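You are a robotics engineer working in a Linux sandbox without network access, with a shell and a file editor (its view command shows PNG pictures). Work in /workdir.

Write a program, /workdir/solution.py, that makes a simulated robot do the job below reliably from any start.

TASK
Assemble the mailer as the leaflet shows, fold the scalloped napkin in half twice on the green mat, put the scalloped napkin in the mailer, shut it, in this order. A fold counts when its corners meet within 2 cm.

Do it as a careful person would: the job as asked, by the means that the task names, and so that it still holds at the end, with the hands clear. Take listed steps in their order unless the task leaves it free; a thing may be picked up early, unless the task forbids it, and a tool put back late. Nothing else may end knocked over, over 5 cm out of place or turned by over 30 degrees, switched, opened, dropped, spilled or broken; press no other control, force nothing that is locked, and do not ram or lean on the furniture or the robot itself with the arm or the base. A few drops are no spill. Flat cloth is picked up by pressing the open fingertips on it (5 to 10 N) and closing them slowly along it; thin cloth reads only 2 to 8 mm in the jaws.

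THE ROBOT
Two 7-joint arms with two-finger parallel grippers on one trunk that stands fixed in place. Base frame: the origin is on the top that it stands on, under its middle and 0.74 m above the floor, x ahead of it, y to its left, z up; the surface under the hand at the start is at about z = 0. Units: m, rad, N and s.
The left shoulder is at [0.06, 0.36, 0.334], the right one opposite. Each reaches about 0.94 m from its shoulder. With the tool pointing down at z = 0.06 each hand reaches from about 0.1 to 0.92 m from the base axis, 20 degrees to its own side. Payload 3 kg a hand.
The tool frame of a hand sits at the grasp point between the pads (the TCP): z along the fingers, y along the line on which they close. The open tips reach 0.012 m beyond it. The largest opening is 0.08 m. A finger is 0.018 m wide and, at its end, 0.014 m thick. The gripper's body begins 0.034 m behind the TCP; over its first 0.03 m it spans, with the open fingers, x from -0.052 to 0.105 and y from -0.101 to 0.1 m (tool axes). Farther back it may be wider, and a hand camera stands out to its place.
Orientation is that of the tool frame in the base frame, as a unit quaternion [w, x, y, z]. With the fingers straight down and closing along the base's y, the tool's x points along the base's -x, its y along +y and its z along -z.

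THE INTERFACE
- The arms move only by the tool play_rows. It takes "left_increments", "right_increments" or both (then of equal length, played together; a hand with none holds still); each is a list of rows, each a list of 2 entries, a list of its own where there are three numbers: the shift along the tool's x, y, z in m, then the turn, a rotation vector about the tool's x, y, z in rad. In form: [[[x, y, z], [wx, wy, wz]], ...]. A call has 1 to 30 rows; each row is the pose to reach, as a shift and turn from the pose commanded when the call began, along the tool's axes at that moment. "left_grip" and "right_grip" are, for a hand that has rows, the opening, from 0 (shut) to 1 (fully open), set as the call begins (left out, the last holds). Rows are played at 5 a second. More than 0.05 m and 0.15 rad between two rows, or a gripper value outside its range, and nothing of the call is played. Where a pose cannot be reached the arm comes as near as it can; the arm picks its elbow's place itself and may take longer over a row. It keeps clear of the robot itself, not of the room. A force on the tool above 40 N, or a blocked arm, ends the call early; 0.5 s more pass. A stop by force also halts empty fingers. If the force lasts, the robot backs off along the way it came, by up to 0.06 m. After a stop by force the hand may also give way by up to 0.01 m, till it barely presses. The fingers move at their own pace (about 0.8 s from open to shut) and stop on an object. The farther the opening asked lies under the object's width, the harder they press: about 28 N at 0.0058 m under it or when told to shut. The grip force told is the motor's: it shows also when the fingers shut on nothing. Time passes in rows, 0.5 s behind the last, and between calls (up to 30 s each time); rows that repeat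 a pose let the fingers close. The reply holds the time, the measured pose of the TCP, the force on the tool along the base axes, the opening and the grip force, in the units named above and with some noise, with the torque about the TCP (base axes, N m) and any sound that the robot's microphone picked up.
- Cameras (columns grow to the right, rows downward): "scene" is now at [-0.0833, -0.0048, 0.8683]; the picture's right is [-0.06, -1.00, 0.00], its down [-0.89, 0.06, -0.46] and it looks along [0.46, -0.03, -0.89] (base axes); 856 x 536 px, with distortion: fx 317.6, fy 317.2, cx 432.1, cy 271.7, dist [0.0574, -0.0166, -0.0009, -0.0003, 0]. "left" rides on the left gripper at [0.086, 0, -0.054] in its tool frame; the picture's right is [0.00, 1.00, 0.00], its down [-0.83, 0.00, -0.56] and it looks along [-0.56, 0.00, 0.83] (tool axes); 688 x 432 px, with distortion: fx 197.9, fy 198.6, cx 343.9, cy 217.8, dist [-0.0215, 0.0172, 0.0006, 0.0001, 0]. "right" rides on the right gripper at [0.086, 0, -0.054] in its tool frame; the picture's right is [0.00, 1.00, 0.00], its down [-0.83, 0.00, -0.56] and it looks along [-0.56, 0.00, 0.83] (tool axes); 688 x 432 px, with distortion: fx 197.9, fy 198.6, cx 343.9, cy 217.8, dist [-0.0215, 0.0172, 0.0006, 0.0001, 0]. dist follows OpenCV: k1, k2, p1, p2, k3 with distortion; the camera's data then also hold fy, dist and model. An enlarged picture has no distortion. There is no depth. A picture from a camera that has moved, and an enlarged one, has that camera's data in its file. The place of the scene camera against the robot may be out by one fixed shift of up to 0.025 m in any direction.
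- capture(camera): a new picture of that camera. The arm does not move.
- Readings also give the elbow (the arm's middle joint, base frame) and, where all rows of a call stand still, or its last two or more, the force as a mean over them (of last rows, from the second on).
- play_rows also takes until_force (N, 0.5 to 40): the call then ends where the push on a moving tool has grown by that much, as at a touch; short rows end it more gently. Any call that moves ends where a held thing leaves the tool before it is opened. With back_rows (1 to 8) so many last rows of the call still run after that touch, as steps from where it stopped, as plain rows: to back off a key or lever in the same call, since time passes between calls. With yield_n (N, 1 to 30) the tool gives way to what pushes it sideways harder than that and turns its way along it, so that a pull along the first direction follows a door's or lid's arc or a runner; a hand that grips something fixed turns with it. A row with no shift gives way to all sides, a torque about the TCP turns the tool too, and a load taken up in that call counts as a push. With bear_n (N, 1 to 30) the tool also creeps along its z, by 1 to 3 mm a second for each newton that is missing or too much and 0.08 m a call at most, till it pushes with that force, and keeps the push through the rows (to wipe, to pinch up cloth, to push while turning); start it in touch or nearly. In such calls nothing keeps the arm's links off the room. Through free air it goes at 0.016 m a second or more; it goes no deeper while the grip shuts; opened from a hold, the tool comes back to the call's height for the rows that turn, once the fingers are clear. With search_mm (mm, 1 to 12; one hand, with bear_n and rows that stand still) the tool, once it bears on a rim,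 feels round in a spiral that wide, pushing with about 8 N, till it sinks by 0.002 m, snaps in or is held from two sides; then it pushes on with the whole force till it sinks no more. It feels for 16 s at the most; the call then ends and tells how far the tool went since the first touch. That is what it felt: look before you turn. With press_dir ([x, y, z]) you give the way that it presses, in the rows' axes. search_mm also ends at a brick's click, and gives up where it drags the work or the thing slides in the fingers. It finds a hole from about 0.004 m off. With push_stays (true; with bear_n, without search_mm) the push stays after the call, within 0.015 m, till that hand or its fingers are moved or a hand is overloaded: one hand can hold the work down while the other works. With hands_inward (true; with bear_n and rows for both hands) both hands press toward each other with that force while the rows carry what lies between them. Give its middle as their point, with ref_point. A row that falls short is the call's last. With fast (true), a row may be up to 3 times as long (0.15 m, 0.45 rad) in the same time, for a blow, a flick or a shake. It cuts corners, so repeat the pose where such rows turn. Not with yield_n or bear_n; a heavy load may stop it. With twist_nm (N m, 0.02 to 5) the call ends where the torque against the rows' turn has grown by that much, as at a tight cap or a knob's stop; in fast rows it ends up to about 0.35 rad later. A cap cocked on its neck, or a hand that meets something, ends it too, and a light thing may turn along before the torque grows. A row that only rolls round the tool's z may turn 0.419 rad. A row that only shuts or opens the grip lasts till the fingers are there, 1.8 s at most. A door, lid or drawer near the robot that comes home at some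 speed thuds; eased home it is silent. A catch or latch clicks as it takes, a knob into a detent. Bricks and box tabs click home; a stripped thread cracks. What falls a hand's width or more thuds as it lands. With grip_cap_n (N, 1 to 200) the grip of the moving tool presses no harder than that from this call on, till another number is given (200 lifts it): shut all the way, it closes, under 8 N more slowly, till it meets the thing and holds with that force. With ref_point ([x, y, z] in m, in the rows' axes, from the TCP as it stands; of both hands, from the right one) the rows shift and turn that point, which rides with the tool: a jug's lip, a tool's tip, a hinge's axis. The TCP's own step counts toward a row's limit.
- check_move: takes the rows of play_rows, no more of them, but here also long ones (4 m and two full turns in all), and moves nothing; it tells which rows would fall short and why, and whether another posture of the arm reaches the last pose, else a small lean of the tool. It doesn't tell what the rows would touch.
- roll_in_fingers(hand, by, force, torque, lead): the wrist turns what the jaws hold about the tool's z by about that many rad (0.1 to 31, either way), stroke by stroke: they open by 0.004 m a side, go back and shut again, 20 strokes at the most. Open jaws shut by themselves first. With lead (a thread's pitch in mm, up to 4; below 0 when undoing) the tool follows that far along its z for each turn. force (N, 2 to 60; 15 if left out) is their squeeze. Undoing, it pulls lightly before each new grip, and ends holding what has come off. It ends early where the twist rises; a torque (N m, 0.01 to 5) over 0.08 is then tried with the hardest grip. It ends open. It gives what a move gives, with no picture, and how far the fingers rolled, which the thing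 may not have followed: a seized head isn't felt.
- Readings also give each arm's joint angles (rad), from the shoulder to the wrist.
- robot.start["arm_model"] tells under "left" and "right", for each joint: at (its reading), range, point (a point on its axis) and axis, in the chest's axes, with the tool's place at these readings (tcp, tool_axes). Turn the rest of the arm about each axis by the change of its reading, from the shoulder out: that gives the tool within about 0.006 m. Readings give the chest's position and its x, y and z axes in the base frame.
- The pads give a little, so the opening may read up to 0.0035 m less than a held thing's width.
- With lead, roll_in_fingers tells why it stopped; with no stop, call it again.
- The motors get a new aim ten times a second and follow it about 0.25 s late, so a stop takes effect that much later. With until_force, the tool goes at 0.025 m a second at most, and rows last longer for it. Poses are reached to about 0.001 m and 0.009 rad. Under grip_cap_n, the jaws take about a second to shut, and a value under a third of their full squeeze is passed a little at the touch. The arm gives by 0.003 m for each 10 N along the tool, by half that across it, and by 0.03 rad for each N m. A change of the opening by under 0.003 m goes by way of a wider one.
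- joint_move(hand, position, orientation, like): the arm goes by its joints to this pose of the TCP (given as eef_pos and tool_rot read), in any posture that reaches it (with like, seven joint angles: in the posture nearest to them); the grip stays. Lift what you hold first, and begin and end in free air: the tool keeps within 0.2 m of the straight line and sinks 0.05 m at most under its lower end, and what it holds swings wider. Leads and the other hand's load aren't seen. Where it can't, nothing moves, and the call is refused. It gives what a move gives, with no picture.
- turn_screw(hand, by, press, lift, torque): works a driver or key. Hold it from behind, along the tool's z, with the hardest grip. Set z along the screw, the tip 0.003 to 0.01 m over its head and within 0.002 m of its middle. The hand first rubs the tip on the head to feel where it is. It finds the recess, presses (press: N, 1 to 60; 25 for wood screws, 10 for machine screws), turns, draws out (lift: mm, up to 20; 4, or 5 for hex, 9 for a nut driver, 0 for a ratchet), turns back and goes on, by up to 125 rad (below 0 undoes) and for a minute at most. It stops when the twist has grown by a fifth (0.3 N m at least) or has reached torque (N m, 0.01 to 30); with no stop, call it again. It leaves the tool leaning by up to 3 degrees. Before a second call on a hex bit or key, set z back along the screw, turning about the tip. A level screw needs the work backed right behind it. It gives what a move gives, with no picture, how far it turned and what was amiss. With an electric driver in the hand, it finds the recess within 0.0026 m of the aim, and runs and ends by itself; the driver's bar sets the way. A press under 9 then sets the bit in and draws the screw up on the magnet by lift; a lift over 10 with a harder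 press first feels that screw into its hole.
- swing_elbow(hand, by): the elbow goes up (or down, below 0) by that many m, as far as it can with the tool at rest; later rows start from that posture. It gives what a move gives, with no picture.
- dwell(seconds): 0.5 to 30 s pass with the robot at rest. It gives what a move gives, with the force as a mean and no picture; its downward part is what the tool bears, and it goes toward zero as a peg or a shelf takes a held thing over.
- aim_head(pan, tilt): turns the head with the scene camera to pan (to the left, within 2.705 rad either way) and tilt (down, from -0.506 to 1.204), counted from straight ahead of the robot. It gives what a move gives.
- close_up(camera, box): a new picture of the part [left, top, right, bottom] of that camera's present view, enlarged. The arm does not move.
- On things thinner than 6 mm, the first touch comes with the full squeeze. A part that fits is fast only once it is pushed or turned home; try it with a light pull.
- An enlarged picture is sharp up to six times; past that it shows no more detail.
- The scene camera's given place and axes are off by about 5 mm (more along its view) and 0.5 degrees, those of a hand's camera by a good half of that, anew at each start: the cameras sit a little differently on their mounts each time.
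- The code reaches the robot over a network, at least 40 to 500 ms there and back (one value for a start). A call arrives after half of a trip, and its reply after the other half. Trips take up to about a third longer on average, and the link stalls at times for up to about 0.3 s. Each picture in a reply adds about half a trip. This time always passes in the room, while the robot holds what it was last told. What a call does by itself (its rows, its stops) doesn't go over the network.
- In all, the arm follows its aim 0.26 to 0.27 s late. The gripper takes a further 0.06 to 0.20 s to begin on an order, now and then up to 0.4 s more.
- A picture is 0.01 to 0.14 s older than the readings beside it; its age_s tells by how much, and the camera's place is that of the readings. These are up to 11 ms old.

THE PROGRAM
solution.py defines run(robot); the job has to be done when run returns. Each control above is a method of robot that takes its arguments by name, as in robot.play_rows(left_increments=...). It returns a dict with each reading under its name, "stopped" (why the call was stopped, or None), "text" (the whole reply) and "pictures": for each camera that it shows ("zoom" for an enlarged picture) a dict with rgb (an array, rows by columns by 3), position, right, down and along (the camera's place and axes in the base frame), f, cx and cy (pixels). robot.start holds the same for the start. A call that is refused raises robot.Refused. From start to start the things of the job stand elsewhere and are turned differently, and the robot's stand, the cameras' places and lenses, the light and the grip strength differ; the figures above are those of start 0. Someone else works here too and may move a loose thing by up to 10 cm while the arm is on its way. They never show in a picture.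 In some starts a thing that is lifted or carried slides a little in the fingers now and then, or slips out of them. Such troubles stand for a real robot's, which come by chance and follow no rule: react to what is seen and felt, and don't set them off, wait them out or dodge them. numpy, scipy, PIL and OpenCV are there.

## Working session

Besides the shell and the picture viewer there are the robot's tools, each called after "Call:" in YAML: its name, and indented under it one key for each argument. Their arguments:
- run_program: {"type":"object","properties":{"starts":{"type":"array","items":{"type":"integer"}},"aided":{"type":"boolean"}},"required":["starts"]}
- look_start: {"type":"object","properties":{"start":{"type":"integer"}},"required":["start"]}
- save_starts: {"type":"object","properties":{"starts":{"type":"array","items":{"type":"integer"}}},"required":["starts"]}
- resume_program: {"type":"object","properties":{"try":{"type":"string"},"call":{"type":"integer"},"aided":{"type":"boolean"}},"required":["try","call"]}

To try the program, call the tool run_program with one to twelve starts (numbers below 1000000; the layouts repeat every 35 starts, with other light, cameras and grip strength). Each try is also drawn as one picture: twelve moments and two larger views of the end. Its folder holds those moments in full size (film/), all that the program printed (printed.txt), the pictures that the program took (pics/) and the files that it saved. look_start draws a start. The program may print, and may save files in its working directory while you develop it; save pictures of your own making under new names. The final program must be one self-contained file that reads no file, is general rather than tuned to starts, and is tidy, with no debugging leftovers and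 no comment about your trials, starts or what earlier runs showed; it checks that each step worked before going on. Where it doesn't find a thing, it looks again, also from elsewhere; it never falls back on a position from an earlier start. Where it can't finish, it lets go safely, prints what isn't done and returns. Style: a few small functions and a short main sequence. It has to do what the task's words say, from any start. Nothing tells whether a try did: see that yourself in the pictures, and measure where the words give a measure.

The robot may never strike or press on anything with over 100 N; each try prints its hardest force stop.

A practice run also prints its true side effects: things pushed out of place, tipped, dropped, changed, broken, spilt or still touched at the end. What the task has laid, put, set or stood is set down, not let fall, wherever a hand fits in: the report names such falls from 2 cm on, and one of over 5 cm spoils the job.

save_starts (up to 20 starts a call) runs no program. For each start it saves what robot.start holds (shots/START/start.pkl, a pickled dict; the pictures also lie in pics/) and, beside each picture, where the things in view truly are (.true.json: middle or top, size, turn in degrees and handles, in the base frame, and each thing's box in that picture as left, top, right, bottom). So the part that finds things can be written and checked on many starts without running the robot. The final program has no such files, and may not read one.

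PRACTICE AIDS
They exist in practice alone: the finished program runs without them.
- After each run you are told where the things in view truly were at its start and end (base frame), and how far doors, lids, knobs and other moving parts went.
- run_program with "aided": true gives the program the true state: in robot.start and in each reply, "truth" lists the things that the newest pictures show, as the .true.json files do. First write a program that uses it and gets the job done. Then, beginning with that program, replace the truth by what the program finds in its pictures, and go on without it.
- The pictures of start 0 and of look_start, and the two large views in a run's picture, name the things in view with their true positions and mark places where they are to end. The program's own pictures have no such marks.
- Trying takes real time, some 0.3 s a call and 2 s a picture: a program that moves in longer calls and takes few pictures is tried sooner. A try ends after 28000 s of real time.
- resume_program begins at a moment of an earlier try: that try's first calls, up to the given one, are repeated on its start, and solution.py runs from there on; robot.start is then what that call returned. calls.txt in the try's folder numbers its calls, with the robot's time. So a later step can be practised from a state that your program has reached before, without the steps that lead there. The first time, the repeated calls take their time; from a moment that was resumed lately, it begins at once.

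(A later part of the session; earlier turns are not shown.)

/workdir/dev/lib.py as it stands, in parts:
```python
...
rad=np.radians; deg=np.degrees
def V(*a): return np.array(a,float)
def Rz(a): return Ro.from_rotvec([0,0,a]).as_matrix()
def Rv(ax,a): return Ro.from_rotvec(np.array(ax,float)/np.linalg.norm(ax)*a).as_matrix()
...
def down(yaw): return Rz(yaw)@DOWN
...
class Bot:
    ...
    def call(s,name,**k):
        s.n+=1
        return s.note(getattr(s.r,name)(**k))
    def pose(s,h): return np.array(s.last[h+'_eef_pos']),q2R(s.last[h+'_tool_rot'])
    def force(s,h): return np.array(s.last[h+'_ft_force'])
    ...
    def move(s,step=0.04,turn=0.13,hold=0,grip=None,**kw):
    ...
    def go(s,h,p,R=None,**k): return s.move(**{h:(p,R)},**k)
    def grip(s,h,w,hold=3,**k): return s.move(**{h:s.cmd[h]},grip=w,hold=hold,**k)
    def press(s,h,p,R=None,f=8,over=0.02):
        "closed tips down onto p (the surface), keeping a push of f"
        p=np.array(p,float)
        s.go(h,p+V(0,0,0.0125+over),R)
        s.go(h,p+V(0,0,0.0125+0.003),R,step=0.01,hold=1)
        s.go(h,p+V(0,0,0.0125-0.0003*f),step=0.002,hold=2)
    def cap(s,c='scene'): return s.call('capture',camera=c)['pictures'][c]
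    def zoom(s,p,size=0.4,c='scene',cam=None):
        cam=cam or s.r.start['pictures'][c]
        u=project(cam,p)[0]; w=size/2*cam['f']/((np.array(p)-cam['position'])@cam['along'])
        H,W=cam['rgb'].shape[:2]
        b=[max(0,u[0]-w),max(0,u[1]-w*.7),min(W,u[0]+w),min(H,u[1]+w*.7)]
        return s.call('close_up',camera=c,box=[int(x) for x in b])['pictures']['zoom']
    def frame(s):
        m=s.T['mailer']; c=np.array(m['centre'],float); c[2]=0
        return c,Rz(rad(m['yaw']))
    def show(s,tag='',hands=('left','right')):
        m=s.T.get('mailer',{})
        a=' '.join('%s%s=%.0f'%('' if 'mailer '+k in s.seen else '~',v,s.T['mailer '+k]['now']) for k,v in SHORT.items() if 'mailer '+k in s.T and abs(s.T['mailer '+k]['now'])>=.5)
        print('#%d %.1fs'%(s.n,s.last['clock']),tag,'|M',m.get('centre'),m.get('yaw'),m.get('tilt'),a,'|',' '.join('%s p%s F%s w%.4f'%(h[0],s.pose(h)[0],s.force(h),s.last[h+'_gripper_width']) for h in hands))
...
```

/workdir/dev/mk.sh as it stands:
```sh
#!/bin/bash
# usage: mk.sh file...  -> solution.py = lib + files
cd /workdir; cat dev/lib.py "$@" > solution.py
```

Call:
run_program:
  starts: [12]
  aided: true

```text
start 12: the program ran to its end; ended at 70 s after 30 calls; force stops 0; side effects: post box back is still touched; picture: runs/007_start12/film.png
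truly, at the start (base frame, m): mailer middle [0.408, -0.252, 0.002], turned 174.0 degrees; scalloped napkin middle [0.366, 0.179, 0.003], its own corners [[0.237, 0.301, 0.004], [0.243, 0.056, 0.004], [0.49, 0.061, 0.004], [0.484, 0.305, 0.004]], 100% lying open; green mat top [0.37, 0.18, 0.003], turned -90.0 degrees; mailer inside top [0.408, -0.256, 0.003], turned 174.0 degrees; mailer leaflet middle [0.639, 0.206, 0.133], turned -88.0 degrees; mailer left outer wall middle [0.53, -0.265, 0.002], turned to 0.0 degrees (shut 90.0, open 0.0); mailer back wall middle [0.396, -0.362, 0.002], turned to -0.0 degrees (shut 90.0, open 0.0); mailer left wall top middle [0.557, -0.269, 0.002], turned to 0.0 degrees (shut 90.0, open 0.0); mailer front wall middle [0.421, -0.142, 0.002], turned to 0.0 degrees (shut 90.0, open 0.0); mailer left back ear middle [0.529, -0.375, 0.002], turned to 0.0 degrees (shut 90.0, open 0.0); mailer left inner wall middle [0.584, -0.271, 0.002], turned to 0.0 degrees (shut 90.0, open 0.0); mailer left front ear middle [0.553, -0.158, 0.002], turned to -0.0 degrees (shut 90.0, open 0.0); mailer right outer wall middle [0.287, -0.238, 0.002], turned to 0.0 degrees (shut 90.0, open 0.0); mailer right wall top middle [0.259, -0.235, 0.002], turned to 0.0 degrees (shut 90.0, open 0.0); mailer right back ear middle [0.263, -0.346, 0.002], turned to 0.0 degrees (shut 90.0, open 0.0); mailer right front ear middle [0.287, -0.128, 0.002], turned to -0.0 degrees (shut 90.0, open 0.0)
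truly, at the end (base frame, m): mailer middle [0.408, -0.252, 0.002], turned 174.0 degrees; scalloped napkin middle [0.366, 0.179, 0.003], its own corners [[0.237, 0.301, 0.004], [0.243, 0.056, 0.004], [0.49, 0.061, 0.004], [0.484, 0.305, 0.004]], 100% lying open; green mat top [0.37, 0.18, 0.003], turned -90.0 degrees; mailer inside top [0.408, -0.256, 0.003], turned 174.0 degrees; mailer back wall middle [0.396, -0.362, 0.002], turned to -0.0 degrees (shut 90.0, open 0.0); mailer front wall middle [0.421, -0.142, 0.002], turned to -0.0 degrees (shut 90.0, open 0.0); mailer lid middle [0.384, -0.47, 0.002], turned to 0.0 degrees (shut 90.0, open 0.0); mailer right front ear middle [0.287, -0.128, 0.002], turned to -0.0 degrees (shut 90.0, open 0.0); mailer right back ear middle [0.263, -0.346, 0.002], turned to 0.0 degrees (shut 90.0, open 0.0); mailer left back ear middle [0.529, -0.375, 0.002], turned to 0.0 degrees (shut 90.0, open 0.0); mailer right lid wing middle [0.28, -0.464, 0.002], turned to 0.0 degrees (shut 90.0, open 0.0); mailer left lid wing middle [0.487, -0.487, 0.002], turned to 0.0 degrees (shut 90.0, open 0.0); mailer right outer wall middle [0.287, -0.238, 0.002], turned to 0.0 degrees (shut 90.0, open 0.0); mailer left outer wall middle [0.53, -0.265, 0.002], turned to 0.0 degrees (shut 90.0, open 0.0); mailer right wall top middle [0.259, -0.235, 0.002], turned to -0.0 degrees (shut 90.0, open 0.0); mailer left wall top middle [0.557, -0.268, 0.002], turned to -0.0 degrees (shut 90.0, open 0.0)
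truly, parts that move: mailer left outer wall turns from 90 (shut) to 0 (open) degrees: 0 at the start, 0 to 0 on the way, 0 at the end; mailer back wall turns from 90 (shut) to 0 (open) degrees: -0 at the start, -0 to -0 on the way, -0 at the end; mailer left wall top turns from 90 (shut) to 0 (open) degrees: 0 at the start, 0 to 0 on the way, -0 at the end; mailer front wall turns from 90 (shut) to 0 (open) degrees: 0 at the start, 0 to 0 on the way, -0 at the end; mailer left back ear turns from 90 (shut) to 0 (open) degrees: 0 at the start, 0 to 0 on the way, 0 at the end; mailer left inner wall turns from 90 (shut) to 0 (open) degrees: 0 at the start, 0 to 0 on the way, -0 at the end; mailer left front ear turns from 90 (shut) to 0 (open) degrees: -0 at the start, -0 to -0 on the way, 0 at the end; mailer right outer wall turns from 90 (shut) to 0 (open) degrees: 0 at the start, 0 to 0 on the way, 0 at the end
74.0 0  | l p[ 0.4277 -0.093   0.2993] F[ 0.4 -0.1 -0.2] w0.0001 r p[ 0.3958 -0.3614  0.0151] F[-2.8 -0.5 11.8] w0.0002
#6 13.2s up |M [0.408, -0.252, 0.002] 174.0 0  | l p[ 0.3849 -0.099   0.0128] F[-0.1 -0.3 -0.4] w0.0001 r p[ 0.3959 -0.3614  0.0151] F[-2.9 -0.5 12.3] w0.0002
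   #7 stopped in row 5 (left hand): touch
#7 15.2s edge |M [0.408, -0.252, 0.002] 174.0 0  | l p[ 0.3845 -0.102   0.0124] F[0.2 0.3 0.2] w0.0001 r p[ 0.3959 -0.3614  0.0152] F[ 0.2 -0.3  0.6] w0.0002
[ 0.0401 -0.1464  0.0124]
#8 16.8s arc 0 |M [0.408, -0.252, 0.002] 174.0 0  | l p[ 0.3846 -0.1031  0.0124] F[-0.2 -0.5  0.1] w0.0001
#9 18.7s arc 3 |M [0.408, -0.252, 0.002] 174.0 0  | l p[ 0.3853 -0.1034  0.0147] F[ 0.1 -0.1  0. ] w0.0001
#10 20.4s arc 6 |M [0.408, -0.252, 0.002] 174.0 0  | l p[ 0.3854 -0.1041  0.0176] F[0.1 0.7 0.4] w0.0001
#11 22.4s arc 10 |M [0.408, -0.252, 0.002] 174.0 0  | l p[ 0.3853 -0.1041  0.0213] F[-0.5 -0.1  0.3] w0.0001
#12 24.3s arc 15 |M [0.408, -0.252, 0.002] 174.0 0  | l p[ 0.3849 -0.1049  0.0252] F[ 0.4 -0.6 -0.1] w0.0001
#13 26.5s arc 25 |M [0.408, -0.252, 0.002] 174.0 0  | l p[ 0.3843 -0.1072  0.0329] F[-0.3  0.3  0.1] w0.0001
#15 29.4s arc 35 |M [0.408, -0.252, 0.002] 174.0 0  | l p[ 0.3836 -0.1118  0.039 ] F[0.4 0.3 0. ] w0.0001
#16 31.6s arc 45 |M [0.408, -0.252, 0.002] 174.0 0  | l p[ 0.3835 -0.1173  0.046 ] F[-0.2 -0.1 -0.2] w0.0001
#17 33.8s arc 55 |M [0.408, -0.252, 0.002] 174.0 0  | l p[ 0.3827 -0.1239  0.0494] F[-0.3  0.   1.2] w0.0001
#18 35.9s arc 65 |M [0.408, -0.252, 0.002] 174.0 0  | l p[ 0.3822 -0.13    0.0491] F[-0.1 -0.3 -0.6] w0.0001
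#20 38.7s arc 75 |M [0.408, -0.252, 0.002] 174.0 0  | l p[ 0.3802 -0.1382  0.0487] F[-0.4  0.2  0.1] w0.0001
#21 40.9s arc 85 |M [0.408, -0.252, 0.002] 174.0 0  | l p[ 0.3794 -0.1459  0.0487] F[-0.6 -0.2  0.1] w0.0001
#22 43.0s arc 95 |M [0.408, -0.252, 0.002] 174.0 0  | l p[ 0.3788 -0.1546  0.049 ] F[ 0.4 -0.2  0.1] w0.0001
#23 45.2s arc 105 |M [0.408, -0.252, 0.002] 174.0 0  | l p[ 0.3779 -0.1631  0.0489] F[-0.2 -0.1  0.1] w0.0001
#24 47.4s arc 115 |M [0.408, -0.252, 0.002] 174.0 0  | l p[ 0.3774 -0.1702  0.0489] F[0.  0.1 1. ] w0.0001
#25 49.5s arc 125 |M [0.408, -0.252, 0.002] 174.0 0  | l p[ 0.3767 -0.1776  0.0487] F[ 0.   0.  -0.7] w0.0001
#26 52.4s off |M [0.408, -0.252, 0.002] 174.0 0  | l p[ 0.3865 -0.0804  0.0605] F[0.1 0.1 1.2] w0.0001
#27 55.4s wait |M [0.408, -0.252, 0.002] 174.0 0  | 
#28 60.3s wait |M [0.408, -0.252, 0.002] 174.0 0  | 
#29 69.3s wait |M [0.408, -0.252, 0.002] 174.0 0  |
```

```bash
cd /workdir
cat > dev/e2.py <<'E'
def run(robot):
    b=Bot(robot)
    c,M=b.frame(); M=Rz(rad(173.6)); W=lambda x,y,z:c+M@V(x,y,z)
    yaw=rad(173.6-180)
    Rr=down(yaw); 
    b.move(right=(W(0,0.19,0.1),Rr),left=(W(0.0,-0.16,0.30),down(yaw-np.pi/2)),grip=0)
    b.press('right',W(0,0.11,0.003),f=12); b.show('hold')
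    b.go('left',W(0.04,-0.15,0.03))
    z=0.0130
    b.go('left',W(0.04,-0.15,z),hold=2,step=0.005); b.show('up')
    p=V(0.04,-0.143,z)
    L=0.047
    for a in [0,3,6,10]+list(range(15,135,10)):
        t=rad(a)
        q=p+V(0,L*(1-np.cos(t))+0.0012,L*np.sin(min(t,rad(50))))
        b.go('left',W(*q),step=0.003,hold=3); b.show('arc %d'%a,['left'])
        if a in (25,65): b.zoom(W(0,-0.1,0.03),0.4)
    b.go('left',W(0.04,-0.17,0.06),step=0.01); b.show('off',['left'])
    for i in range(3):
        b.call('dwell',seconds=2**(i+1)); b.show('wait',[])
    b.cap()
E
dev/mk.sh dev/e2.py
```

```text
(no output)
```

Call:
run_program:
  starts: [12]
  aided: true

```text
start 12: the program ran to its end; ended at 68 s after 29 calls; force stops 0; side effects: post box is still touched; post box back is still touched; picture: runs/008_start12/film.png
truly, at the start (base frame, m): mailer middle [0.408, -0.252, 0.002], turned 174.0 degrees; scalloped napkin middle [0.366, 0.179, 0.003], its own corners [[0.237, 0.301, 0.004], [0.243, 0.056, 0.004], [0.49, 0.061, 0.004], [0.484, 0.305, 0.004]], 100% lying open; green mat top [0.37, 0.18, 0.003], turned -90.0 degrees; mailer inside top [0.408, -0.256, 0.003], turned 174.0 degrees; mailer leaflet middle [0.639, 0.206, 0.133], turned -88.0 degrees; mailer left outer wall middle [0.53, -0.265, 0.002], turned to 0.0 degrees (shut 90.0, open 0.0); mailer back wall middle [0.396, -0.362, 0.002], turned to -0.0 degrees (shut 90.0, open 0.0); mailer left wall top middle [0.557, -0.269, 0.002], turned to 0.0 degrees (shut 90.0, open 0.0); mailer front wall middle [0.421, -0.142, 0.002], turned to 0.0 degrees (shut 90.0, open 0.0); mailer left back ear middle [0.529, -0.375, 0.002], turned to 0.0 degrees (shut 90.0, open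 0.0); mailer left inner wall middle [0.584, -0.271, 0.002], turned to 0.0 degrees (shut 90.0, open 0.0); mailer left front ear middle [0.553, -0.158, 0.002], turned to -0.0 degrees (shut 90.0, open 0.0); mailer right outer wall middle [0.287, -0.238, 0.002], turned to 0.0 degrees (shut 90.0, open 0.0); mailer right wall top middle [0.259, -0.235, 0.002], turned to 0.0 degrees (shut 90.0, open 0.0); mailer right back ear middle [0.263, -0.346, 0.002], turned to 0.0 degrees (shut 90.0, open 0.0); mailer right front ear middle [0.287, -0.128, 0.002], turned to -0.0 degrees (shut 90.0, open 0.0)
truly, at the end (base frame, m): mailer middle [0.408, -0.284, 0.002], turned 176.0 degrees; scalloped napkin middle [0.366, 0.179, 0.003], its own corners [[0.237, 0.301, 0.004], [0.243, 0.056, 0.004], [0.49, 0.061, 0.004], [0.484, 0.305, 0.004]], 100% lying open; green mat top [0.37, 0.18, 0.003], turned -90.0 degrees; mailer inside top [0.408, -0.288, 0.003], turned 176.0 degrees; mailer back wall middle [0.4, -0.394, 0.002], turned to 0.0 degrees (shut 90.0, open 0.0); mailer front wall middle [0.416, -0.175, 0.008], turned to 16.3 degrees (shut 90.0, open 0.0); mailer right back ear middle [0.266, -0.383, 0.002], turned to 0.1 degrees (shut 90.0, open 0.0); mailer lid middle [0.391, -0.503, 0.002], turned to -0.0 degrees (shut 90.0, open 0.0); mailer right outer wall middle [0.286, -0.275, 0.002], turned to 0.9 degrees (shut 90.0, open 0.0); mailer left back ear middle [0.533, -0.403, 0.002], turned to 0.0 degrees (shut 90.0, open 0.0); mailer right front ear middle [0.283, -0.166, 0.008], turned to -0.0 degrees (shut 90.0, open 0.0); mailer left outer wall middle [0.53, -0.293, 0.002], turned to 0.9 degrees (shut 90.0, open 0.0); mailer right wall top middle [0.259, -0.273,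 0.002], turned to -0.0 degrees (shut 90.0, open 0.0); mailer left wall top middle [0.558, -0.295, 0.002], turned to -0.0 degrees (shut 90.0, open 0.0); mailer right lid wing middle [0.287, -0.5, 0.002], turned to 0.1 degrees (shut 90.0, open 0.0); mailer left lid wing middle [0.495, -0.516, 0.002], turned to 0.1 degrees (shut 90.0, open 0.0)
truly, parts that move: mailer left outer wall turns from 90 (shut) to 0 (open) degrees: 0 at the start, 0 to 1.2 on the way, 0.9 at the end; mailer back wall turns from 90 (shut) to 0 (open) degrees: -0 at the start, -0 to 8.7 on the way, 0 at the end; mailer left wall top turns from 90 (shut) to 0 (open) degrees: 0 at the start, 0 to 0 on the way, -0 at the end; mailer front wall turns from 90 (shut) to 0 (open) degrees: 0 at the start, 0 to 16.3 on the way, 16.3 at the end; mailer left back ear turns from 90 (shut) to 0 (open) degrees: 0 at the start, 0 to 0 on the way, 0 at the end; mailer left inner wall turns from 90 (shut) to 0 (open) degrees: 0 at the start, 0 to 0 on the way, -0 at the end; mailer left front ear turns from 90 (shut) to 0 (open) degrees: -0 at the start, -0 to -0 on the way, -0 at the end; mailer right outer wall turns from 90 (shut) to 0 (open) degrees: 0 at the start, 0 to 1.3 on the way, 0.9 at the end
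, 0.002] 174.0 0  | l p[ 0.4277 -0.093   0.2993] F[ 0.4 -0.1 -0.2] w0.0001 r p[ 0.3958 -0.3614  0.0151] F[-2.8 -0.5 11.8] w0.0002
#6 13.2s up |M [0.408, -0.252, 0.002] 174.0 0  | l p[ 0.3849 -0.0992  0.013 ] F[-0.1 -0.3 -0.4] w0.0001 r p[ 0.3959 -0.3614  0.0151] F[-2.9 -0.5 12.3] w0.0002
#7 15.4s arc 0 |M [0.408, -0.252, 0.002] 174.0 0  | l p[ 0.3846 -0.1052  0.0124] F[0.2 5.  2.3] w0.0001
#8 17.2s arc 3 |M [0.408, -0.252, 0.002] 174.0 0  | l p[ 0.3846 -0.1054  0.0133] F[ 1.3  5.2 -0.9] w0.0001
#9 18.9s arc 6 |M [0.408, -0.252, 0.003] 174.0 1 B=1 | l p[ 0.3843 -0.1053  0.017 ] F[ 0.9  5.  -0.5] w0.0001
#10 20.9s arc 10 |M [0.408, -0.252, 0.004] 174.0 2 B=2 | l p[ 0.3845 -0.1057  0.0198] F[-0.9  5.6 -0.6] w0.0001
#11 22.8s arc 15 |M [0.408, -0.253, 0.006] 174.0 3 B=3 | l p[ 0.3847 -0.1061  0.0242] F[-0.6  4.2  0. ] w0.0001
#12 24.9s arc 25 |M [0.408, -0.253, 0.009] 174.0 5 B=5 | l p[ 0.3846 -0.1072  0.0305] F[ 0.7 10.  -0.2] w0.0001
#14 27.6s arc 35 |M [0.408, -0.255, 0.011] 174.0 6 B=6 | l p[ 0.3837 -0.1094  0.037 ] F[ 0.  14.5  1.1] w0.0001
#15 29.7s arc 45 |M [0.408, -0.26, 0.014] 174.0 8 F=0 B=8 lo=0 ro=1 | l p[ 0.3833 -0.115   0.0436] F[-0.3 14.5  0.9] w0.0001
#16 31.9s arc 55 |M [0.408, -0.266, 0.015] 174.0 9 F=1 B=9 lo=1 ro=1 | l p[ 0.3833 -0.1216  0.0473] F[-1.1 12.6  1.3] w0.0001
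#17 34.0s arc 65 |M [0.408, -0.272, 0.014] 175.0 8 F=2 B=8 lo=1 ro=1 | l p[ 0.3818 -0.1273  0.0466] F[-0.3 18.   0.9] w0.0001
#19 36.8s arc 75 |M [0.408, -0.278, 0.012] 175.0 7 F=8 B=7 lo=1 ro=1 | l p[ 0.3812 -0.1342  0.0467] F[-1.4 19.3  1.1] w0.0001
#20 38.9s arc 85 |M [0.408, -0.284, 0.01] 176.0 5 F=14 B=6 lo=1 ro=1 | l p[ 0.3796 -0.1413  0.046 ] F[-1.2 20.3  1.5] w0.0001
#21 41.1s arc 95 |M [0.408, -0.285, 0.002] 176.0 0 F=16 lo=1 ro=1 | l p[ 0.378  -0.1579  0.0488] F[-0.5 -0.9 -0.7] w0.0001
#22 43.3s arc 105 |M [0.408, -0.285, 0.002] 176.0 0 F=16 lo=1 ro=1 | l p[ 0.3773 -0.1661  0.049 ] F[ 0.3  0.2 -0.1] w0.0001
#23 45.4s arc 115 |M [0.408, -0.285, 0.002] 176.0 0 F=16 lo=1 ro=1 | l p[ 0.3763 -0.1737  0.049 ] F[1.  0.4 0.2] w0.0001
#24 47.5s arc 125 |M [0.408, -0.284, 0.002] 176.0 0 F=16 lo=1 ro=1 | l p[ 0.3757 -0.1805  0.0497] F[ 1.   0.6 -0.1] w0.0001
#25 50.7s off |M [0.408, -0.284, 0.002] 176.0 0 F=16 lo=1 ro=1 | l p[ 0.3869 -0.0788  0.0599] F[ 0.4 -0.8 -0.1] w0.0001
#26 53.7s wait |M [0.408, -0.284, 0.002] 176.0 0 F=16 lo=1 ro=1 | 
#27 58.6s wait |M [0.408, -0.284, 0.002] 176.0 0 F=16 lo=1 ro=1 | 
#28 67.6s wait |M [0.408, -0.284, 0.002] 176.0 0 F=16 lo=1 ro=1 |
```

```bash
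cd /workdir; cat > dev/e2.py <<'E'
def run(robot):
    b=Bot(robot)
    c,M=b.frame(); M=Rz(rad(173.6)); W=lambda x,y,z:c+M@V(x,y,z)
    yaw=rad(173.6-180)
    Rr=Rv(M[:,0],rad(-25))@down(yaw+np.pi/2)
    b.move(right=(W(0,0.1,0.1),Rr),left=(W(0.0,-0.16,0.30),down(yaw-np.pi/2)),grip=0)
    b.press('right',W(0,0.05,0.005),f=12); b.show('hold')
    b.go('left',W(0.04,-0.15,0.03))
    z=0.0135
    b.go('left',W(0.04,-0.15,z),hold=2,step=0.005); b.show('up')
    p=V(0.04,-0.143,z)
    L=0.047
    def wait(n=2):
        for i in range(n):
            b.call('dwell',seconds=3**(i+1)); b.show('wait',[])
    for a in [0,6,15,25,35,45,55,65,75,85,95]:
        t=rad(a)
        q=p+V(0,L*(1-np.cos(t))+0.0012,L*np.sin(min(t,rad(50))))
        b.go('left',W(*q),step=0.003,hold=5); b.show('arc %d'%a,['left'])
        if a in (25,65): b.zoom(W(0,-0.1,0.03),0.4)
    b.go('left',W(0.04,-0.14,0.045),step=0.01); b.show('off',['left']); wait()
    for y in (-0.085,-0.075,-0.065,-0.055):
        b.go('left',W(0.04,y,0.04),step=0.006,hold=5); b.show('push',['left'])
        b.go('left',W(0.04,-0.13,0.04),step=0.01); b.show('off',['left']); wait(1)
    wait(3)
    b.cap()
E
dev/mk.sh dev/e2.py
```

```text
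(no output)
```

Call:
run_program:
  starts: [12]
  aided: true

```text
start 12: the program ran to its end; ended at 143 s after 38 calls; force stops 0; side effects: post box is still touched; picture: runs/009_start12/film.png
truly, at the start (base frame, m): mailer middle [0.408, -0.252, 0.002], turned 174.0 degrees; scalloped napkin middle [0.366, 0.179, 0.003], its own corners [[0.237, 0.301, 0.004], [0.243, 0.056, 0.004], [0.49, 0.061, 0.004], [0.484, 0.305, 0.004]], 100% lying open; green mat top [0.37, 0.18, 0.003], turned -90.0 degrees; mailer inside top [0.408, -0.256, 0.003], turned 174.0 degrees; mailer leaflet middle [0.639, 0.206, 0.133], turned -88.0 degrees; mailer left outer wall middle [0.53, -0.265, 0.002], turned to 0.0 degrees (shut 90.0, open 0.0); mailer back wall middle [0.396, -0.362, 0.002], turned to -0.0 degrees (shut 90.0, open 0.0); mailer left wall top middle [0.557, -0.269, 0.002], turned to 0.0 degrees (shut 90.0, open 0.0); mailer front wall middle [0.421, -0.142, 0.002], turned to 0.0 degrees (shut 90.0, open 0.0); mailer left back ear middle [0.529, -0.375, 0.002], turned to 0.0 degrees (shut 90.0, open 0.0); mailer left inner wall middle [0.584, -0.271, 0.002], turned to 0.0 degrees (shut 90.0, open 0.0); mailer left front ear middle [0.553, -0.158, 0.002], turned to -0.0 degrees (shut 90.0, open 0.0); mailer right outer wall middle [0.287, -0.238, 0.002], turned to 0.0 degrees (shut 90.0, open 0.0); mailer right wall top middle [0.259, -0.235, 0.002], turned to 0.0 degrees (shut 90.0, open 0.0); mailer right back ear middle [0.263, -0.346, 0.002], turned to 0.0 degrees (shut 90.0, open 0.0); mailer right front ear middle [0.287, -0.128, 0.002], turned to -0.0 degrees (shut 90.0, open 0.0)
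truly, at the end (base frame, m): mailer middle [0.408, -0.252, 0.002], turned 174.0 degrees; scalloped napkin middle [0.366, 0.179, 0.003], its own corners [[0.237, 0.301, 0.004], [0.243, 0.056, 0.004], [0.49, 0.061, 0.004], [0.484, 0.305, 0.004]], 100% lying open; green mat top [0.37, 0.18, 0.003], turned -90.0 degrees; mailer inside top [0.408, -0.256, 0.003], turned 174.0 degrees; mailer front wall middle [0.42, -0.143, 0.002], turned to 1.0 degrees (shut 90.0, open 0.0); mailer back wall middle [0.396, -0.362, 0.002], turned to 0.0 degrees (shut 90.0, open 0.0); mailer right front ear middle [0.287, -0.129, 0.002], turned to -0.0 degrees (shut 90.0, open 0.0); mailer left outer wall middle [0.53, -0.266, 0.002], turned to 0.0 degrees (shut 90.0, open 0.0); mailer right outer wall middle [0.287, -0.239, 0.002], turned to 0.0 degrees (shut 90.0, open 0.0); mailer left back ear middle [0.529, -0.375, 0.002], turned to 0.0 degrees (shut 90.0, open 0.0); mailer right back ear middle [0.263, -0.346, 0.002], turned to 0.0 degrees (shut 90.0, open 0.0); mailer left wall top middle [0.557, -0.269, 0.002], turned to -0.0 degrees (shut 90.0, open 0.0); mailer right wall top middle [0.259, -0.236, 0.002], turned to -0.0 degrees (shut 90.0, open 0.0); mailer lid middle [0.384, -0.47, 0.002], turned to -0.0 degrees (shut 90.0, open 0.0); mailer left front ear middle [0.553, -0.158, 0.002], turned to -0.0 degrees (shut 90.0, open 0.0); mailer left inner wall middle [0.584, -0.272, 0.002], turned to -0.0 degrees (shut 90.0, open 0.0)
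truly, parts that move: mailer left outer wall turns from 90 (shut) to 0 (open) degrees: 0 at the start, 0 to 0 on the way, 0 at the end; mailer back wall turns from 90 (shut) to 0 (open) degrees: -0 at the start, -0 to -0 on the way, 0 at the end; mailer left wall top turns from 90 (shut) to 0 (open) degrees: 0 at the start, 0 to 0 on the way, -0 at the end; mailer front wall turns from 90 (shut) to 0 (open) degrees: 0 at the start, 0 to 3.6 on the way, 1 at the end; mailer left back ear turns from 90 (shut) to 0 (open) degrees: 0 at the start, 0 to 0 on the way, 0 at the end; mailer left inner wall turns from 90 (shut) to 0 (open) degrees: 0 at the start, 0 to 0 on the way, -0 at the end; mailer left front ear turns from 90 (shut) to 0 (open) degrees: -0 at the start, -0 to -0 on the way, -0 at the end; mailer right outer wall turns from 90 (shut) to 0 (open) degrees: 0 at the start, 0 to 0 on the way, 0 at the end
 w0.0001
#9 20.8s arc 15 |M [0.408, -0.252, 0.002] 174.0 0 F=1 | l p[ 0.3841 -0.1087  0.0252] F[0.3 1.  0.8] w0.0001
#10 23.4s arc 25 |M [0.408, -0.252, 0.002] 174.0 0 F=1 | l p[ 0.3838 -0.1118  0.033 ] F[0.2 0.6 0.9] w0.0001
#12 26.7s arc 35 |M [0.408, -0.252, 0.002] 174.0 0 F=1 | l p[ 0.3838 -0.1154  0.0405] F[ 0.8 -0.7  0.1] w0.0001
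#13 29.3s arc 45 |M [0.408, -0.252, 0.002] 174.0 0 F=1 | l p[ 0.3831 -0.1203  0.0466] F[-0.4  0.4 -0.5] w0.0001
#14 31.8s arc 55 |M [0.408, -0.252, 0.002] 174.0 0 F=1 | l p[ 0.382  -0.1261  0.0492] F[-0.6 -0.5 -0.6] w0.0001
#15 34.3s arc 65 |M [0.408, -0.252, 0.002] 174.0 0 F=1 | l p[ 0.3818 -0.134   0.0499] F[0.5 0.2 1. ] w0.0001
#17 37.5s arc 75 |M [0.408, -0.252, 0.002] 174.0 0 F=1 | l p[ 0.3803 -0.1421  0.0502] F[ 0.  -0.4 -0.1] w0.0001
#18 40.1s arc 85 |M [0.408, -0.252, 0.002] 174.0 0 F=1 | l p[ 0.3795 -0.1496  0.05  ] F[-0.1  0.1 -0.5] w0.0001
#19 42.6s arc 95 |M [0.408, -0.252, 0.002] 174.0 0 F=1 | l p[ 0.379  -0.1579  0.0498] F[ 0.6  0.6 -0.1] w0.0001
#20 44.6s off |M [0.408, -0.252, 0.002] 174.0 0 F=1 | l p[ 0.3839 -0.1088  0.0449] F[-0.3  0.5  0.2] w0.0001
#21 48.6s wait |M [0.408, -0.252, 0.002] 174.0 0 F=1 | 
#22 58.5s wait |M [0.408, -0.252, 0.002] 174.0 0 F=1 | 
#23 62.5s push |M [0.408, -0.252, 0.002] 174.0 0 F=1 | l p[ 0.3782 -0.1636  0.0405] F[-0.5  0.2  0.4] w0.0001
#24 64.5s off |M [0.408, -0.252, 0.002] 174.0 0 F=1 | l p[ 0.3834 -0.1188  0.0407] F[ 0.9  0.  -0.2] w0.0001
#25 68.5s wait |M [0.408, -0.252, 0.002] 174.0 0 F=1 | 
#26 72.4s push |M [0.408, -0.252, 0.002] 174.0 0 F=1 | l p[ 0.3765 -0.1736  0.0405] F[-0.3  0.3 -0.5] w0.0001
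#27 74.7s off |M [0.408, -0.252, 0.002] 174.0 0 F=1 | l p[ 0.3829 -0.1184  0.0403] F[ 0.1 -0.7  0.9] w0.0001
#28 78.7s wait |M [0.408, -0.252, 0.002] 174.0 0 F=1 | 
#29 82.9s push |M [0.408, -0.252, 0.002] 174.0 0 F=1 | l p[ 0.3748 -0.1826  0.0394] F[-0.9 -0.3 -0.8] w0.0001
#30 85.2s off |M [0.408, -0.252, 0.002] 174.0 0 F=1 | l p[ 0.3825 -0.1192  0.0403] F[-0.9  0.5  0.5] w0.0001
#31 89.1s wait |M [0.408, -0.252, 0.002] 174.0 0 F=1 | 
#32 93.7s push |M [0.408, -0.252, 0.002] 174.0 0 F=1 | l p[ 0.3751 -0.193   0.0408] F[ 0.2 -0.8 -0.6] w0.0001
#33 96.2s off |M [0.408, -0.252, 0.002] 174.0 0 F=1 | l p[ 0.383  -0.1174  0.0398] F[ 0.5  0.1 -0.7] w0.0001
#34 100.2s wait |M [0.408, -0.252, 0.002] 174.0 0 F=1 | 
#35 104.1s wait |M [0.408, -0.252, 0.002] 174.0 0 F=1 | 
#36 114.0s wait |M [0.408, -0.252, 0.002] 174.0 0 F=1 | 
#37 141.9s wait |M [0.408, -0.252, 0.002] 174.0 0 F=1 |
```

```bash
cd /workdir; cat > dev/p.sh <<'E'
#!/bin/bash
# print the newest run's log
d=$(ls -d /workdir/runs/* | sort -V | tail -1); echo $d; cat $d/printed.txt | cut -c1-${1:-230}; ls $d/pics | grep png | tr '\n' ' '
E
chmod +x dev/p.sh; dev/p.sh | head -16
```

```text
/workdir/runs/009_start12
#4 8.7s hold |M [0.408, -0.252, 0.002] 174.0 0  | l p[ 0.4283 -0.0926  0.2989] F[ 0.3  0.3 -0.1] w0.0001 r p[ 0.4033 -0.3017  0.0176] F[-0.3  0.3 13.7] w0.0002
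#6 13.2s up |M [0.408, -0.252, 0.002] 174.0 0  | l p[ 0.3851 -0.0989  0.0139] F[-0.5  0.1 -0.5] w0.0001 r p[ 0.4033 -0.3017  0.0176] F[-0.4  0.5 14.2] w0.0002
#7 15.8s arc 0 |M [0.408, -0.252, 0.002] 174.0 0  | l p[ 0.3846 -0.1053  0.0126] F[0.3 5.1 1.5] w0.0001
#8 18.3s arc 6 |M [0.408, -0.252, 0.002] 174.0 0 F=4 | l p[ 0.3847 -0.1055  0.0163] F[ 0.7  4.3 -0.4] w0.0001
#9 20.8s arc 15 |M [0.408, -0.252, 0.002] 174.0 0 F=1 | l p[ 0.3841 -0.1087  0.0252] F[0.3 1.  0.8] w0.0001
#10 23.4s arc 25 |M [0.408, -0.252, 0.002] 174.0 0 F=1 | l p[ 0.3838 -0.1118  0.033 ] F[0.2 0.6 0.9] w0.0001
#12 26.7s arc 35 |M [0.408, -0.252, 0.002] 174.0 0 F=1 | l p[ 0.3838 -0.1154  0.0405] F[ 0.8 -0.7  0.1] w0.0001
#13 29.3s arc 45 |M [0.408, -0.252, 0.002] 174.0 0 F=1 | l p[ 0.3831 -0.1203  0.0466] F[-0.4  0.4 -0.5] w0.0001
#14 31.8s arc 55 |M [0.408, -0.252, 0.002] 174.0 0 F=1 | l p[ 0.382  -0.1261  0.0492] F[-0.6 -0.5 -0.6] w0.0001
#15 34.3s arc 65 |M [0.408, -0.252, 0.002] 174.0 0 F=1 | l p[ 0.3818 -0.134   0.0499] F[0.5 0.2 1. ] w0.0001
#17 37.5s arc 75 |M [0.408, -0.252, 0.002] 174.0 0 F=1 | l p[ 0.3803 -0.1421  0.0502] F[ 0.  -0.4 -0.1] w0.0001
#18 40.1s arc 85 |M [0.408, -0.252, 0.002] 174.0 0 F=1 | l p[ 0.3795 -0.1496  0.05  ] F[-0.1  0.1 -0.5] w0.0001
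#19 42.6s arc 95 |M [0.408, -0.252, 0.002] 174.0 0 F=1 | l p[ 0.379  -0.1579  0.0498] F[ 0.6  0.6 -0.1] w0.0001
#20 44.6s off |M [0.408, -0.252, 0.002] 174.0 0 F=1 | l p[ 0.3839 -0.1088  0.0449] F[-0.3  0.5  0.2] w0.0001
#21 48.6s wait |M [0.408, -0.252, 0.002] 174.0 0 F=1 | 
```

```bash
cd /workdir
cat > dev/e3.py <<'E'
def run(robot):
    b=Bot(robot)
    P=V(0.5,-0.35,0)
    b.move(right=(P+V(0,0,0.15),down(0)),left=(V(0.35,-0.16,0.2),down(rad(-90))),grip=0.0)
    b.grip('right',0.03)
    for yaw in (0,90):
        b.go('right',P+V(0,0,0.2),down(rad(yaw)))
        b.go('left',V(0.5,-0.19,0.19),Rv([1,0,0],rad(-35))@down(rad(-90)))
        cam=b.cap('left'); b.zoom(P+V(0,0,0.21),0.12,'left',cam)
    b.go('left',V(0.4,0.1,0.3),down(0))
    b.go('right',P+V(0,0,0.06),down(0),grip=0)
    for ax,a in [(0,0),(0,5),(0,10),(0,20),(0,30),(1,5),(1,10),(1,20),(1,30),(1,45),(1,-20),(1,-30)]:
        R=Rv(np.eye(3)[ax],rad(a))@down(0)
        b.go('right',P+V(0,0,0.03),R)
        b.go('right',P+V(0,0,0.021),step=0.005)
        b.go('right',P+V(0,0,0.0),until_force=4,step=0.0015)
        b.go('right',b.pose('right')[0]-V(0,0,0.0015),hold=4)
        f=b.force('right'); 
        print('tilt',ax,a,b.pose('right')[0],f,b.last['right_torque'],deg(Ro.from_matrix(b.pose('right')[1]@down(0).T).as_rotvec()))
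        b.go('right',P+V(0,0,0.03))
E
dev/mk.sh dev/e3.py
```

```text
(no output)
```

Call:
run_program:
  starts: [11]

```text
start 11: the program ran to its end; ended at 118 s after 72 calls; force stops 0; side effects: none; picture: runs/010_start11/film.png
truly, at the start (base frame, m): mailer middle [0.263, -0.27, 0.002], turned 79.0 degrees; scalloped napkin middle [0.316, 0.129, 0.003], its own corners [[0.187, 0.251, 0.004], [0.193, 0.006, 0.004], [0.44, 0.011, 0.004], [0.434, 0.255, 0.004]], 100% lying open; green mat top [0.32, 0.13, 0.003], turned -90.0 degrees; mailer inside top [0.259, -0.269, 0.003], turned 79.0 degrees; mailer leaflet middle [0.58, 0.117, 0.133], turned -91.0 degrees; mailer front wall middle [0.371, -0.291, 0.002], turned to 0.0 degrees (shut 90.0, open 0.0); mailer left front ear middle [0.344, -0.422, 0.002], turned to -0.0 degrees (shut 90.0, open 0.0); mailer right front ear middle [0.395, -0.159, 0.002], turned to -0.0 degrees (shut 90.0, open 0.0); mailer left outer wall middle [0.239, -0.39, 0.002], turned to 0.0 degrees (shut 90.0, open 0.0); mailer left wall top middle [0.234, -0.417, 0.002], turned to 0.0 degrees (shut 90.0, open 0.0); mailer left inner wall middle [0.229, -0.444, 0.002], turned to 0.0 degrees (shut 90.0, open 0.0); mailer right outer wall middle [0.286, -0.15, 0.002], turned to 0.0 degrees (shut 90.0, open 0.0); mailer right wall top middle [0.291, -0.123, 0.002], turned to 0.0 degrees (shut 90.0, open 0.0); mailer right inner wall middle [0.296, -0.096, 0.002], turned to 0.0 degrees (shut 90.0, open 0.0); mailer back wall middle [0.154, -0.249, 0.002], turned to -0.0 degrees (shut 90.0, open 0.0); mailer left back ear middle [0.13, -0.381, 0.002], turned to 0.0 degrees (shut 90.0, open 0.0)
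truly, at the end (base frame, m): mailer middle [0.263, -0.27, 0.002], turned 79.0 degrees; scalloped napkin middle [0.316, 0.129, 0.003], its own corners [[0.187, 0.251, 0.004], [0.193, 0.006, 0.004], [0.44, 0.011, 0.004], [0.434, 0.255, 0.004]], 100% lying open; green mat top [0.32, 0.13, 0.003], turned -90.0 degrees; mailer inside top [0.259, -0.269, 0.003], turned 79.0 degrees; mailer front wall middle [0.371, -0.291, 0.002], turned to 0.0 degrees (shut 90.0, open 0.0); mailer left front ear middle [0.344, -0.422, 0.002], turned to -0.0 degrees (shut 90.0, open 0.0); mailer right front ear middle [0.395, -0.159, 0.002], turned to -0.0 degrees (shut 90.0, open 0.0); mailer left outer wall middle [0.239, -0.39, 0.002], turned to 0.0 degrees (shut 90.0, open 0.0); mailer leaflet middle [0.58, 0.117, 0.133], turned -91.0 degrees; mailer left wall top middle [0.234, -0.417, 0.002], turned to 0.0 degrees (shut 90.0, open 0.0); mailer left inner wall middle [0.229, -0.444, 0.002], turned to 0.0 degrees (shut 90.0, open 0.0); mailer right outer wall middle [0.286, -0.15, 0.002], turned to 0.0 degrees (shut 90.0, open 0.0); mailer right wall top middle [0.291, -0.123, 0.002], turned to 0.0 degrees (shut 90.0, open 0.0); mailer right inner wall middle [0.296, -0.096, 0.002], turned to 0.0 degrees (shut 90.0, open 0.0); mailer back wall middle [0.154, -0.249, 0.002], turned to -0.0 degrees (shut 90.0, open 0.0); mailer left back ear middle [0.13, -0.381, 0.002], turned to 0.0 degrees (shut 90.0, open 0.0)
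truly, parts that move: mailer front wall turns from 90 (shut) to 0 (open) degrees: 0 at the start, 0 to 0 on the way, 0 at the end; mailer left front ear turns from 90 (shut) to 0 (open) degrees: -0 at the start, -0 to -0 on the way, -0 at the end; mailer right front ear turns from 90 (shut) to 0 (open) degrees: -0 at the start, -0 to -0 on the way, -0 at the end; mailer left outer wall turns from 90 (shut) to 0 (open) degrees: 0 at the start, 0 to 0 on the way, 0 at the end; mailer left wall top turns from 90 (shut) to 0 (open) degrees: 0 at the start, 0 to 0 on the way, 0 at the end; mailer left inner wall turns from 90 (shut) to 0 (open) degrees: 0 at the start, 0 to 0 on the way, 0 at the end; mailer right outer wall turns from 90 (shut) to 0 (open) degrees: 0 at the start, 0 to 0 on the way, 0 at the end; mailer right wall top turns from 90 (shut) to 0 (open) degrees: 0 at the start, 0 to 0 on the way, 0 at the end
.03] [10.3266  0.     -0.1147]
   #30 stopped in row 5 (right hand): touch
tilt 0 20 [ 0.4996 -0.3506  0.0161] [-2.6 -1.8  5.7] [-0.06, 0.05, 0.01] [19.8102  0.1152  0.    ]
   #35 stopped in row 4 (right hand): touch
tilt 0 30 [ 0.5001 -0.3496  0.0174] [-0.9 -0.4  2.5] [-0.02, 0.02, 0.0] [29.7963 -0.2319 -0.1159]
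   #40 stopped in row 7 (right hand): touch
tilt 1 5 [ 0.4989 -0.3499  0.013 ] [-2.2 -3.2  5.4] [-0.08, -0.01, -0.04] [0.1146 4.9293 0.    ]
   #45 stopped in row 7 (right hand): touch
tilt 1 10 [ 0.501  -0.3495  0.0136] [ 0.5 -0.7  2.6] [0.0, -0.01, -0.02] [-0.2295 10.2124 -0.3442]
   #50 stopped in row 7 (right hand): touch
tilt 1 20 [ 0.4993 -0.3502  0.0144] [ 1.9 -0.7  2.6] [0.02, -0.02, 0.03] [ 0.2304 19.8101  0.1152]
   #55 stopped in row 6 (right hand): touch
tilt 1 30 [ 0.4991 -0.3497  0.0149] [-0.9 -1.   3. ] [0.04, 0.0, 0.0] [ 0.     29.9071  0.1159]
   #58 the right wrist leant on something, up to 69 N | hardest press of base, trunk or arm so far: 35 N | stopped in row 3 (right hand): the arm was blocked (hand on something outside); the commanded pose i
   #59 the right wrist leant on something, up to 40 N | hardest press of base, trunk or arm so far: 39 N | stopped in row 4 (right hand): the arm was blocked (hand on something outside); the commanded pose i
   #60 hardest press of base, trunk or arm so far: 39 N | stopped in row 7 (right hand): touch
   #61 hardest press of base, trunk or arm so far: 39 N
tilt 1 45 [ 0.4903 -0.3515  0.0152] [-0.7 -0.1  3.9] [0.02, 0.03, 0.0] [-0.117 40.495  0.   ]
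   #62 the right wrist leant on something, up to 28 N | hardest press of base, trunk or arm so far: 39 N
   #63 the right wrist leant on something, up to 38 N | hardest press of base, trunk or arm so far: 39 N
   #64 hardest press of base, trunk or arm so far: 39 N
   #65 hardest press of base, trunk or arm so far: 39 N | stopped in row 7 (right hand): touch
   #66 hardest press of base, trunk or arm so far: 39 N
tilt 1 -20 [ 0.5002 -0.3498  0.0147] [-0.8  0.3  3. ] [0.0, 0.0, -0.04] [  0.1152 -19.923   -0.1152]
   #67 hardest press of base, trunk or arm so far: 39 N
   #68 hardest press of base, trunk or arm so far: 39 N
   #69 hardest press of base, trunk or arm so far: 39 N
   #70 hardest press of base, trunk or arm so far: 39 N
   #71 hardest press of base, trunk or arm so far: 39 N
tilt 1 -30 [ 0.5041 -0.3494  0.0346] [-0.1  1.   0.3] [-0.02, 0.0, 0.02] [ -0.1155 -25.8776  -0.1155]
   #72 hardest press of base, trunk or arm so far: 39 N
```

```bash
cd /workdir; dev/p.sh | grep -v touch
```

```text
/workdir/runs/010_start11
tilt 0 0 [ 0.5001 -0.3503  0.0123] [-1.8  0.6  5.7] [0.01, 0.01, -0.01] [0.     0.     0.2292]
tilt 0 5 [ 0.4997 -0.3502  0.0134] [-2.9 -1.   5.4] [-0.06, 0.04, 0.03] [ 4.7003 -0.1146 -0.2293]
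tilt 0 10 [ 0.5006 -0.3492  0.0145] [-2.   0.7  1.4] [0.01, 0.03, 0.03] [10.3266  0.     -0.1147]
tilt 0 20 [ 0.4996 -0.3506  0.0161] [-2.6 -1.8  5.7] [-0.06, 0.05, 0.01] [19.8102  0.1152  0.    ]
tilt 0 30 [ 0.5001 -0.3496  0.0174] [-0.9 -0.4  2.5] [-0.02, 0.02, 0.0] [29.7963 -0.2319 -0.1159]
tilt 1 5 [ 0.4989 -0.3499  0.013 ] [-2.2 -3.2  5.4] [-0.08, -0.01, -0.04] [0.1146 4.9293 0.    ]
tilt 1 10 [ 0.501  -0.3495  0.0136] [ 0.5 -0.7  2.6] [0.0, -0.01, -0.02] [-0.2295 10.2124 -0.3442]
tilt 1 20 [ 0.4993 -0.3502  0.0144] [ 1.9 -0.7  2.6] [0.02, -0.02, 0.03] [ 0.2304 19.8101  0.1152]
tilt 1 30 [ 0.4991 -0.3497  0.0149] [-0.9 -1.   3. ] [0.04, 0.0, 0.0] [ 0.     29.9071  0.1159]
   #58 the right wrist leant on something, up to 69 N | hardest press of base, trunk or arm so far: 35 N | stopped in row 3 (right hand): the arm was blocked (hand on something outside); the commanded pose i
   #59 the right wrist leant on something, up to 40 N | hardest press of base, trunk or arm so far: 39 N | stopped in row 4 (right hand): the arm was blocked (hand on something outside); the commanded pose i
   #61 hardest press of base, trunk or arm so far: 39 N
tilt 1 45 [ 0.4903 -0.3515  0.0152] [-0.7 -0.1  3.9] [0.02, 0.03, 0.0] [-0.117 40.495  0.   ]
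   #62 the right wrist leant on something, up to 28 N | hardest press of base, trunk or arm so far: 39 N
   #63 the right wrist leant on something, up to 38 N | hardest press of base, trunk or arm so far: 39 N
   #64 hardest press of base, trunk or arm so far: 39 N
   #66 hardest press of base, trunk or arm so far: 39 N
tilt 1 -20 [ 0.5002 -0.3498  0.0147] [-0.8  0.3  3. ] [0.0, 0.0, -0.04] [  0.1152 -19.923   -0.1152]
   #67 hardest press of base, trunk or arm so far: 39 N
   #68 hardest press of base, trunk or arm so far: 39 N
   #69 hardest press of base, trunk or arm so far: 39 N
   #70 hardest press of base, trunk or arm so far: 39 N
   #71 hardest press of base, trunk or arm so far: 39 N
tilt 1 -30 [ 0.5041 -0.3494  0.0346] [-0.1  1.   0.3] [-0.02, 0.0, 0.02] [ -0.1155 -25.8776  -0.1155]
   #72 hardest press of base, trunk or arm so far: 39 N
000_left.png 000_right.png 000_scene.png 006_left.png 007_zoom.png 011_left.png 012_zoom.png 
```

```bash
cd /workdir; cat > dev/m.py <<'E'
import sys,glob,re,os
from PIL import Image,ImageDraw
# m.py [run-number] cols width pattern... -> /tmp/a.png
a=sys.argv[1:]
runs=sorted(glob.glob('/workdir/runs/*'),key=lambda d:int(os.path.basename(d).split('_')[0]))
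d=runs[-1]
if a[0].startswith('r'):
    d=[r for r in runs if int(os.path.basename(r).split('_')[0])==int(a[0][1:])][0]; a=a[1:]
cols,w=int(a[0]),int(a[1]); fs=[]
for p in a[2:]:
    fs+=sorted(glob.glob(f'{d}/{p}' if '/' in p or p.endswith('.png') else f'{d}/pics/*{p}*.png'))
ims=[Image.open(f).convert('RGB') for f in fs]
ims=[i.resize((w,int(i.height*w/i.width)),Image.LANCZOS) for i in ims]
h=max(i.height for i in ims); W=Image.new('RGB',(cols*w,h*((len(ims)+cols-1)//cols)))
for k,(i,f) in enumerate(zip(ims,fs)):
    i=i.point(lambda v:255*(v/255)**0.75); ImageDraw.Draw(i).text((3,3),os.path.basename(f),fill=(255,255,0)); W.paste(i,((k%cols)*w,(k//cols)*h))
W.save('/tmp/a.png'); print(d,len(fs))
E
python3 dev/m.py 2 700 006 007 011 012
```

```text
/workdir/runs/010_start11 4
```

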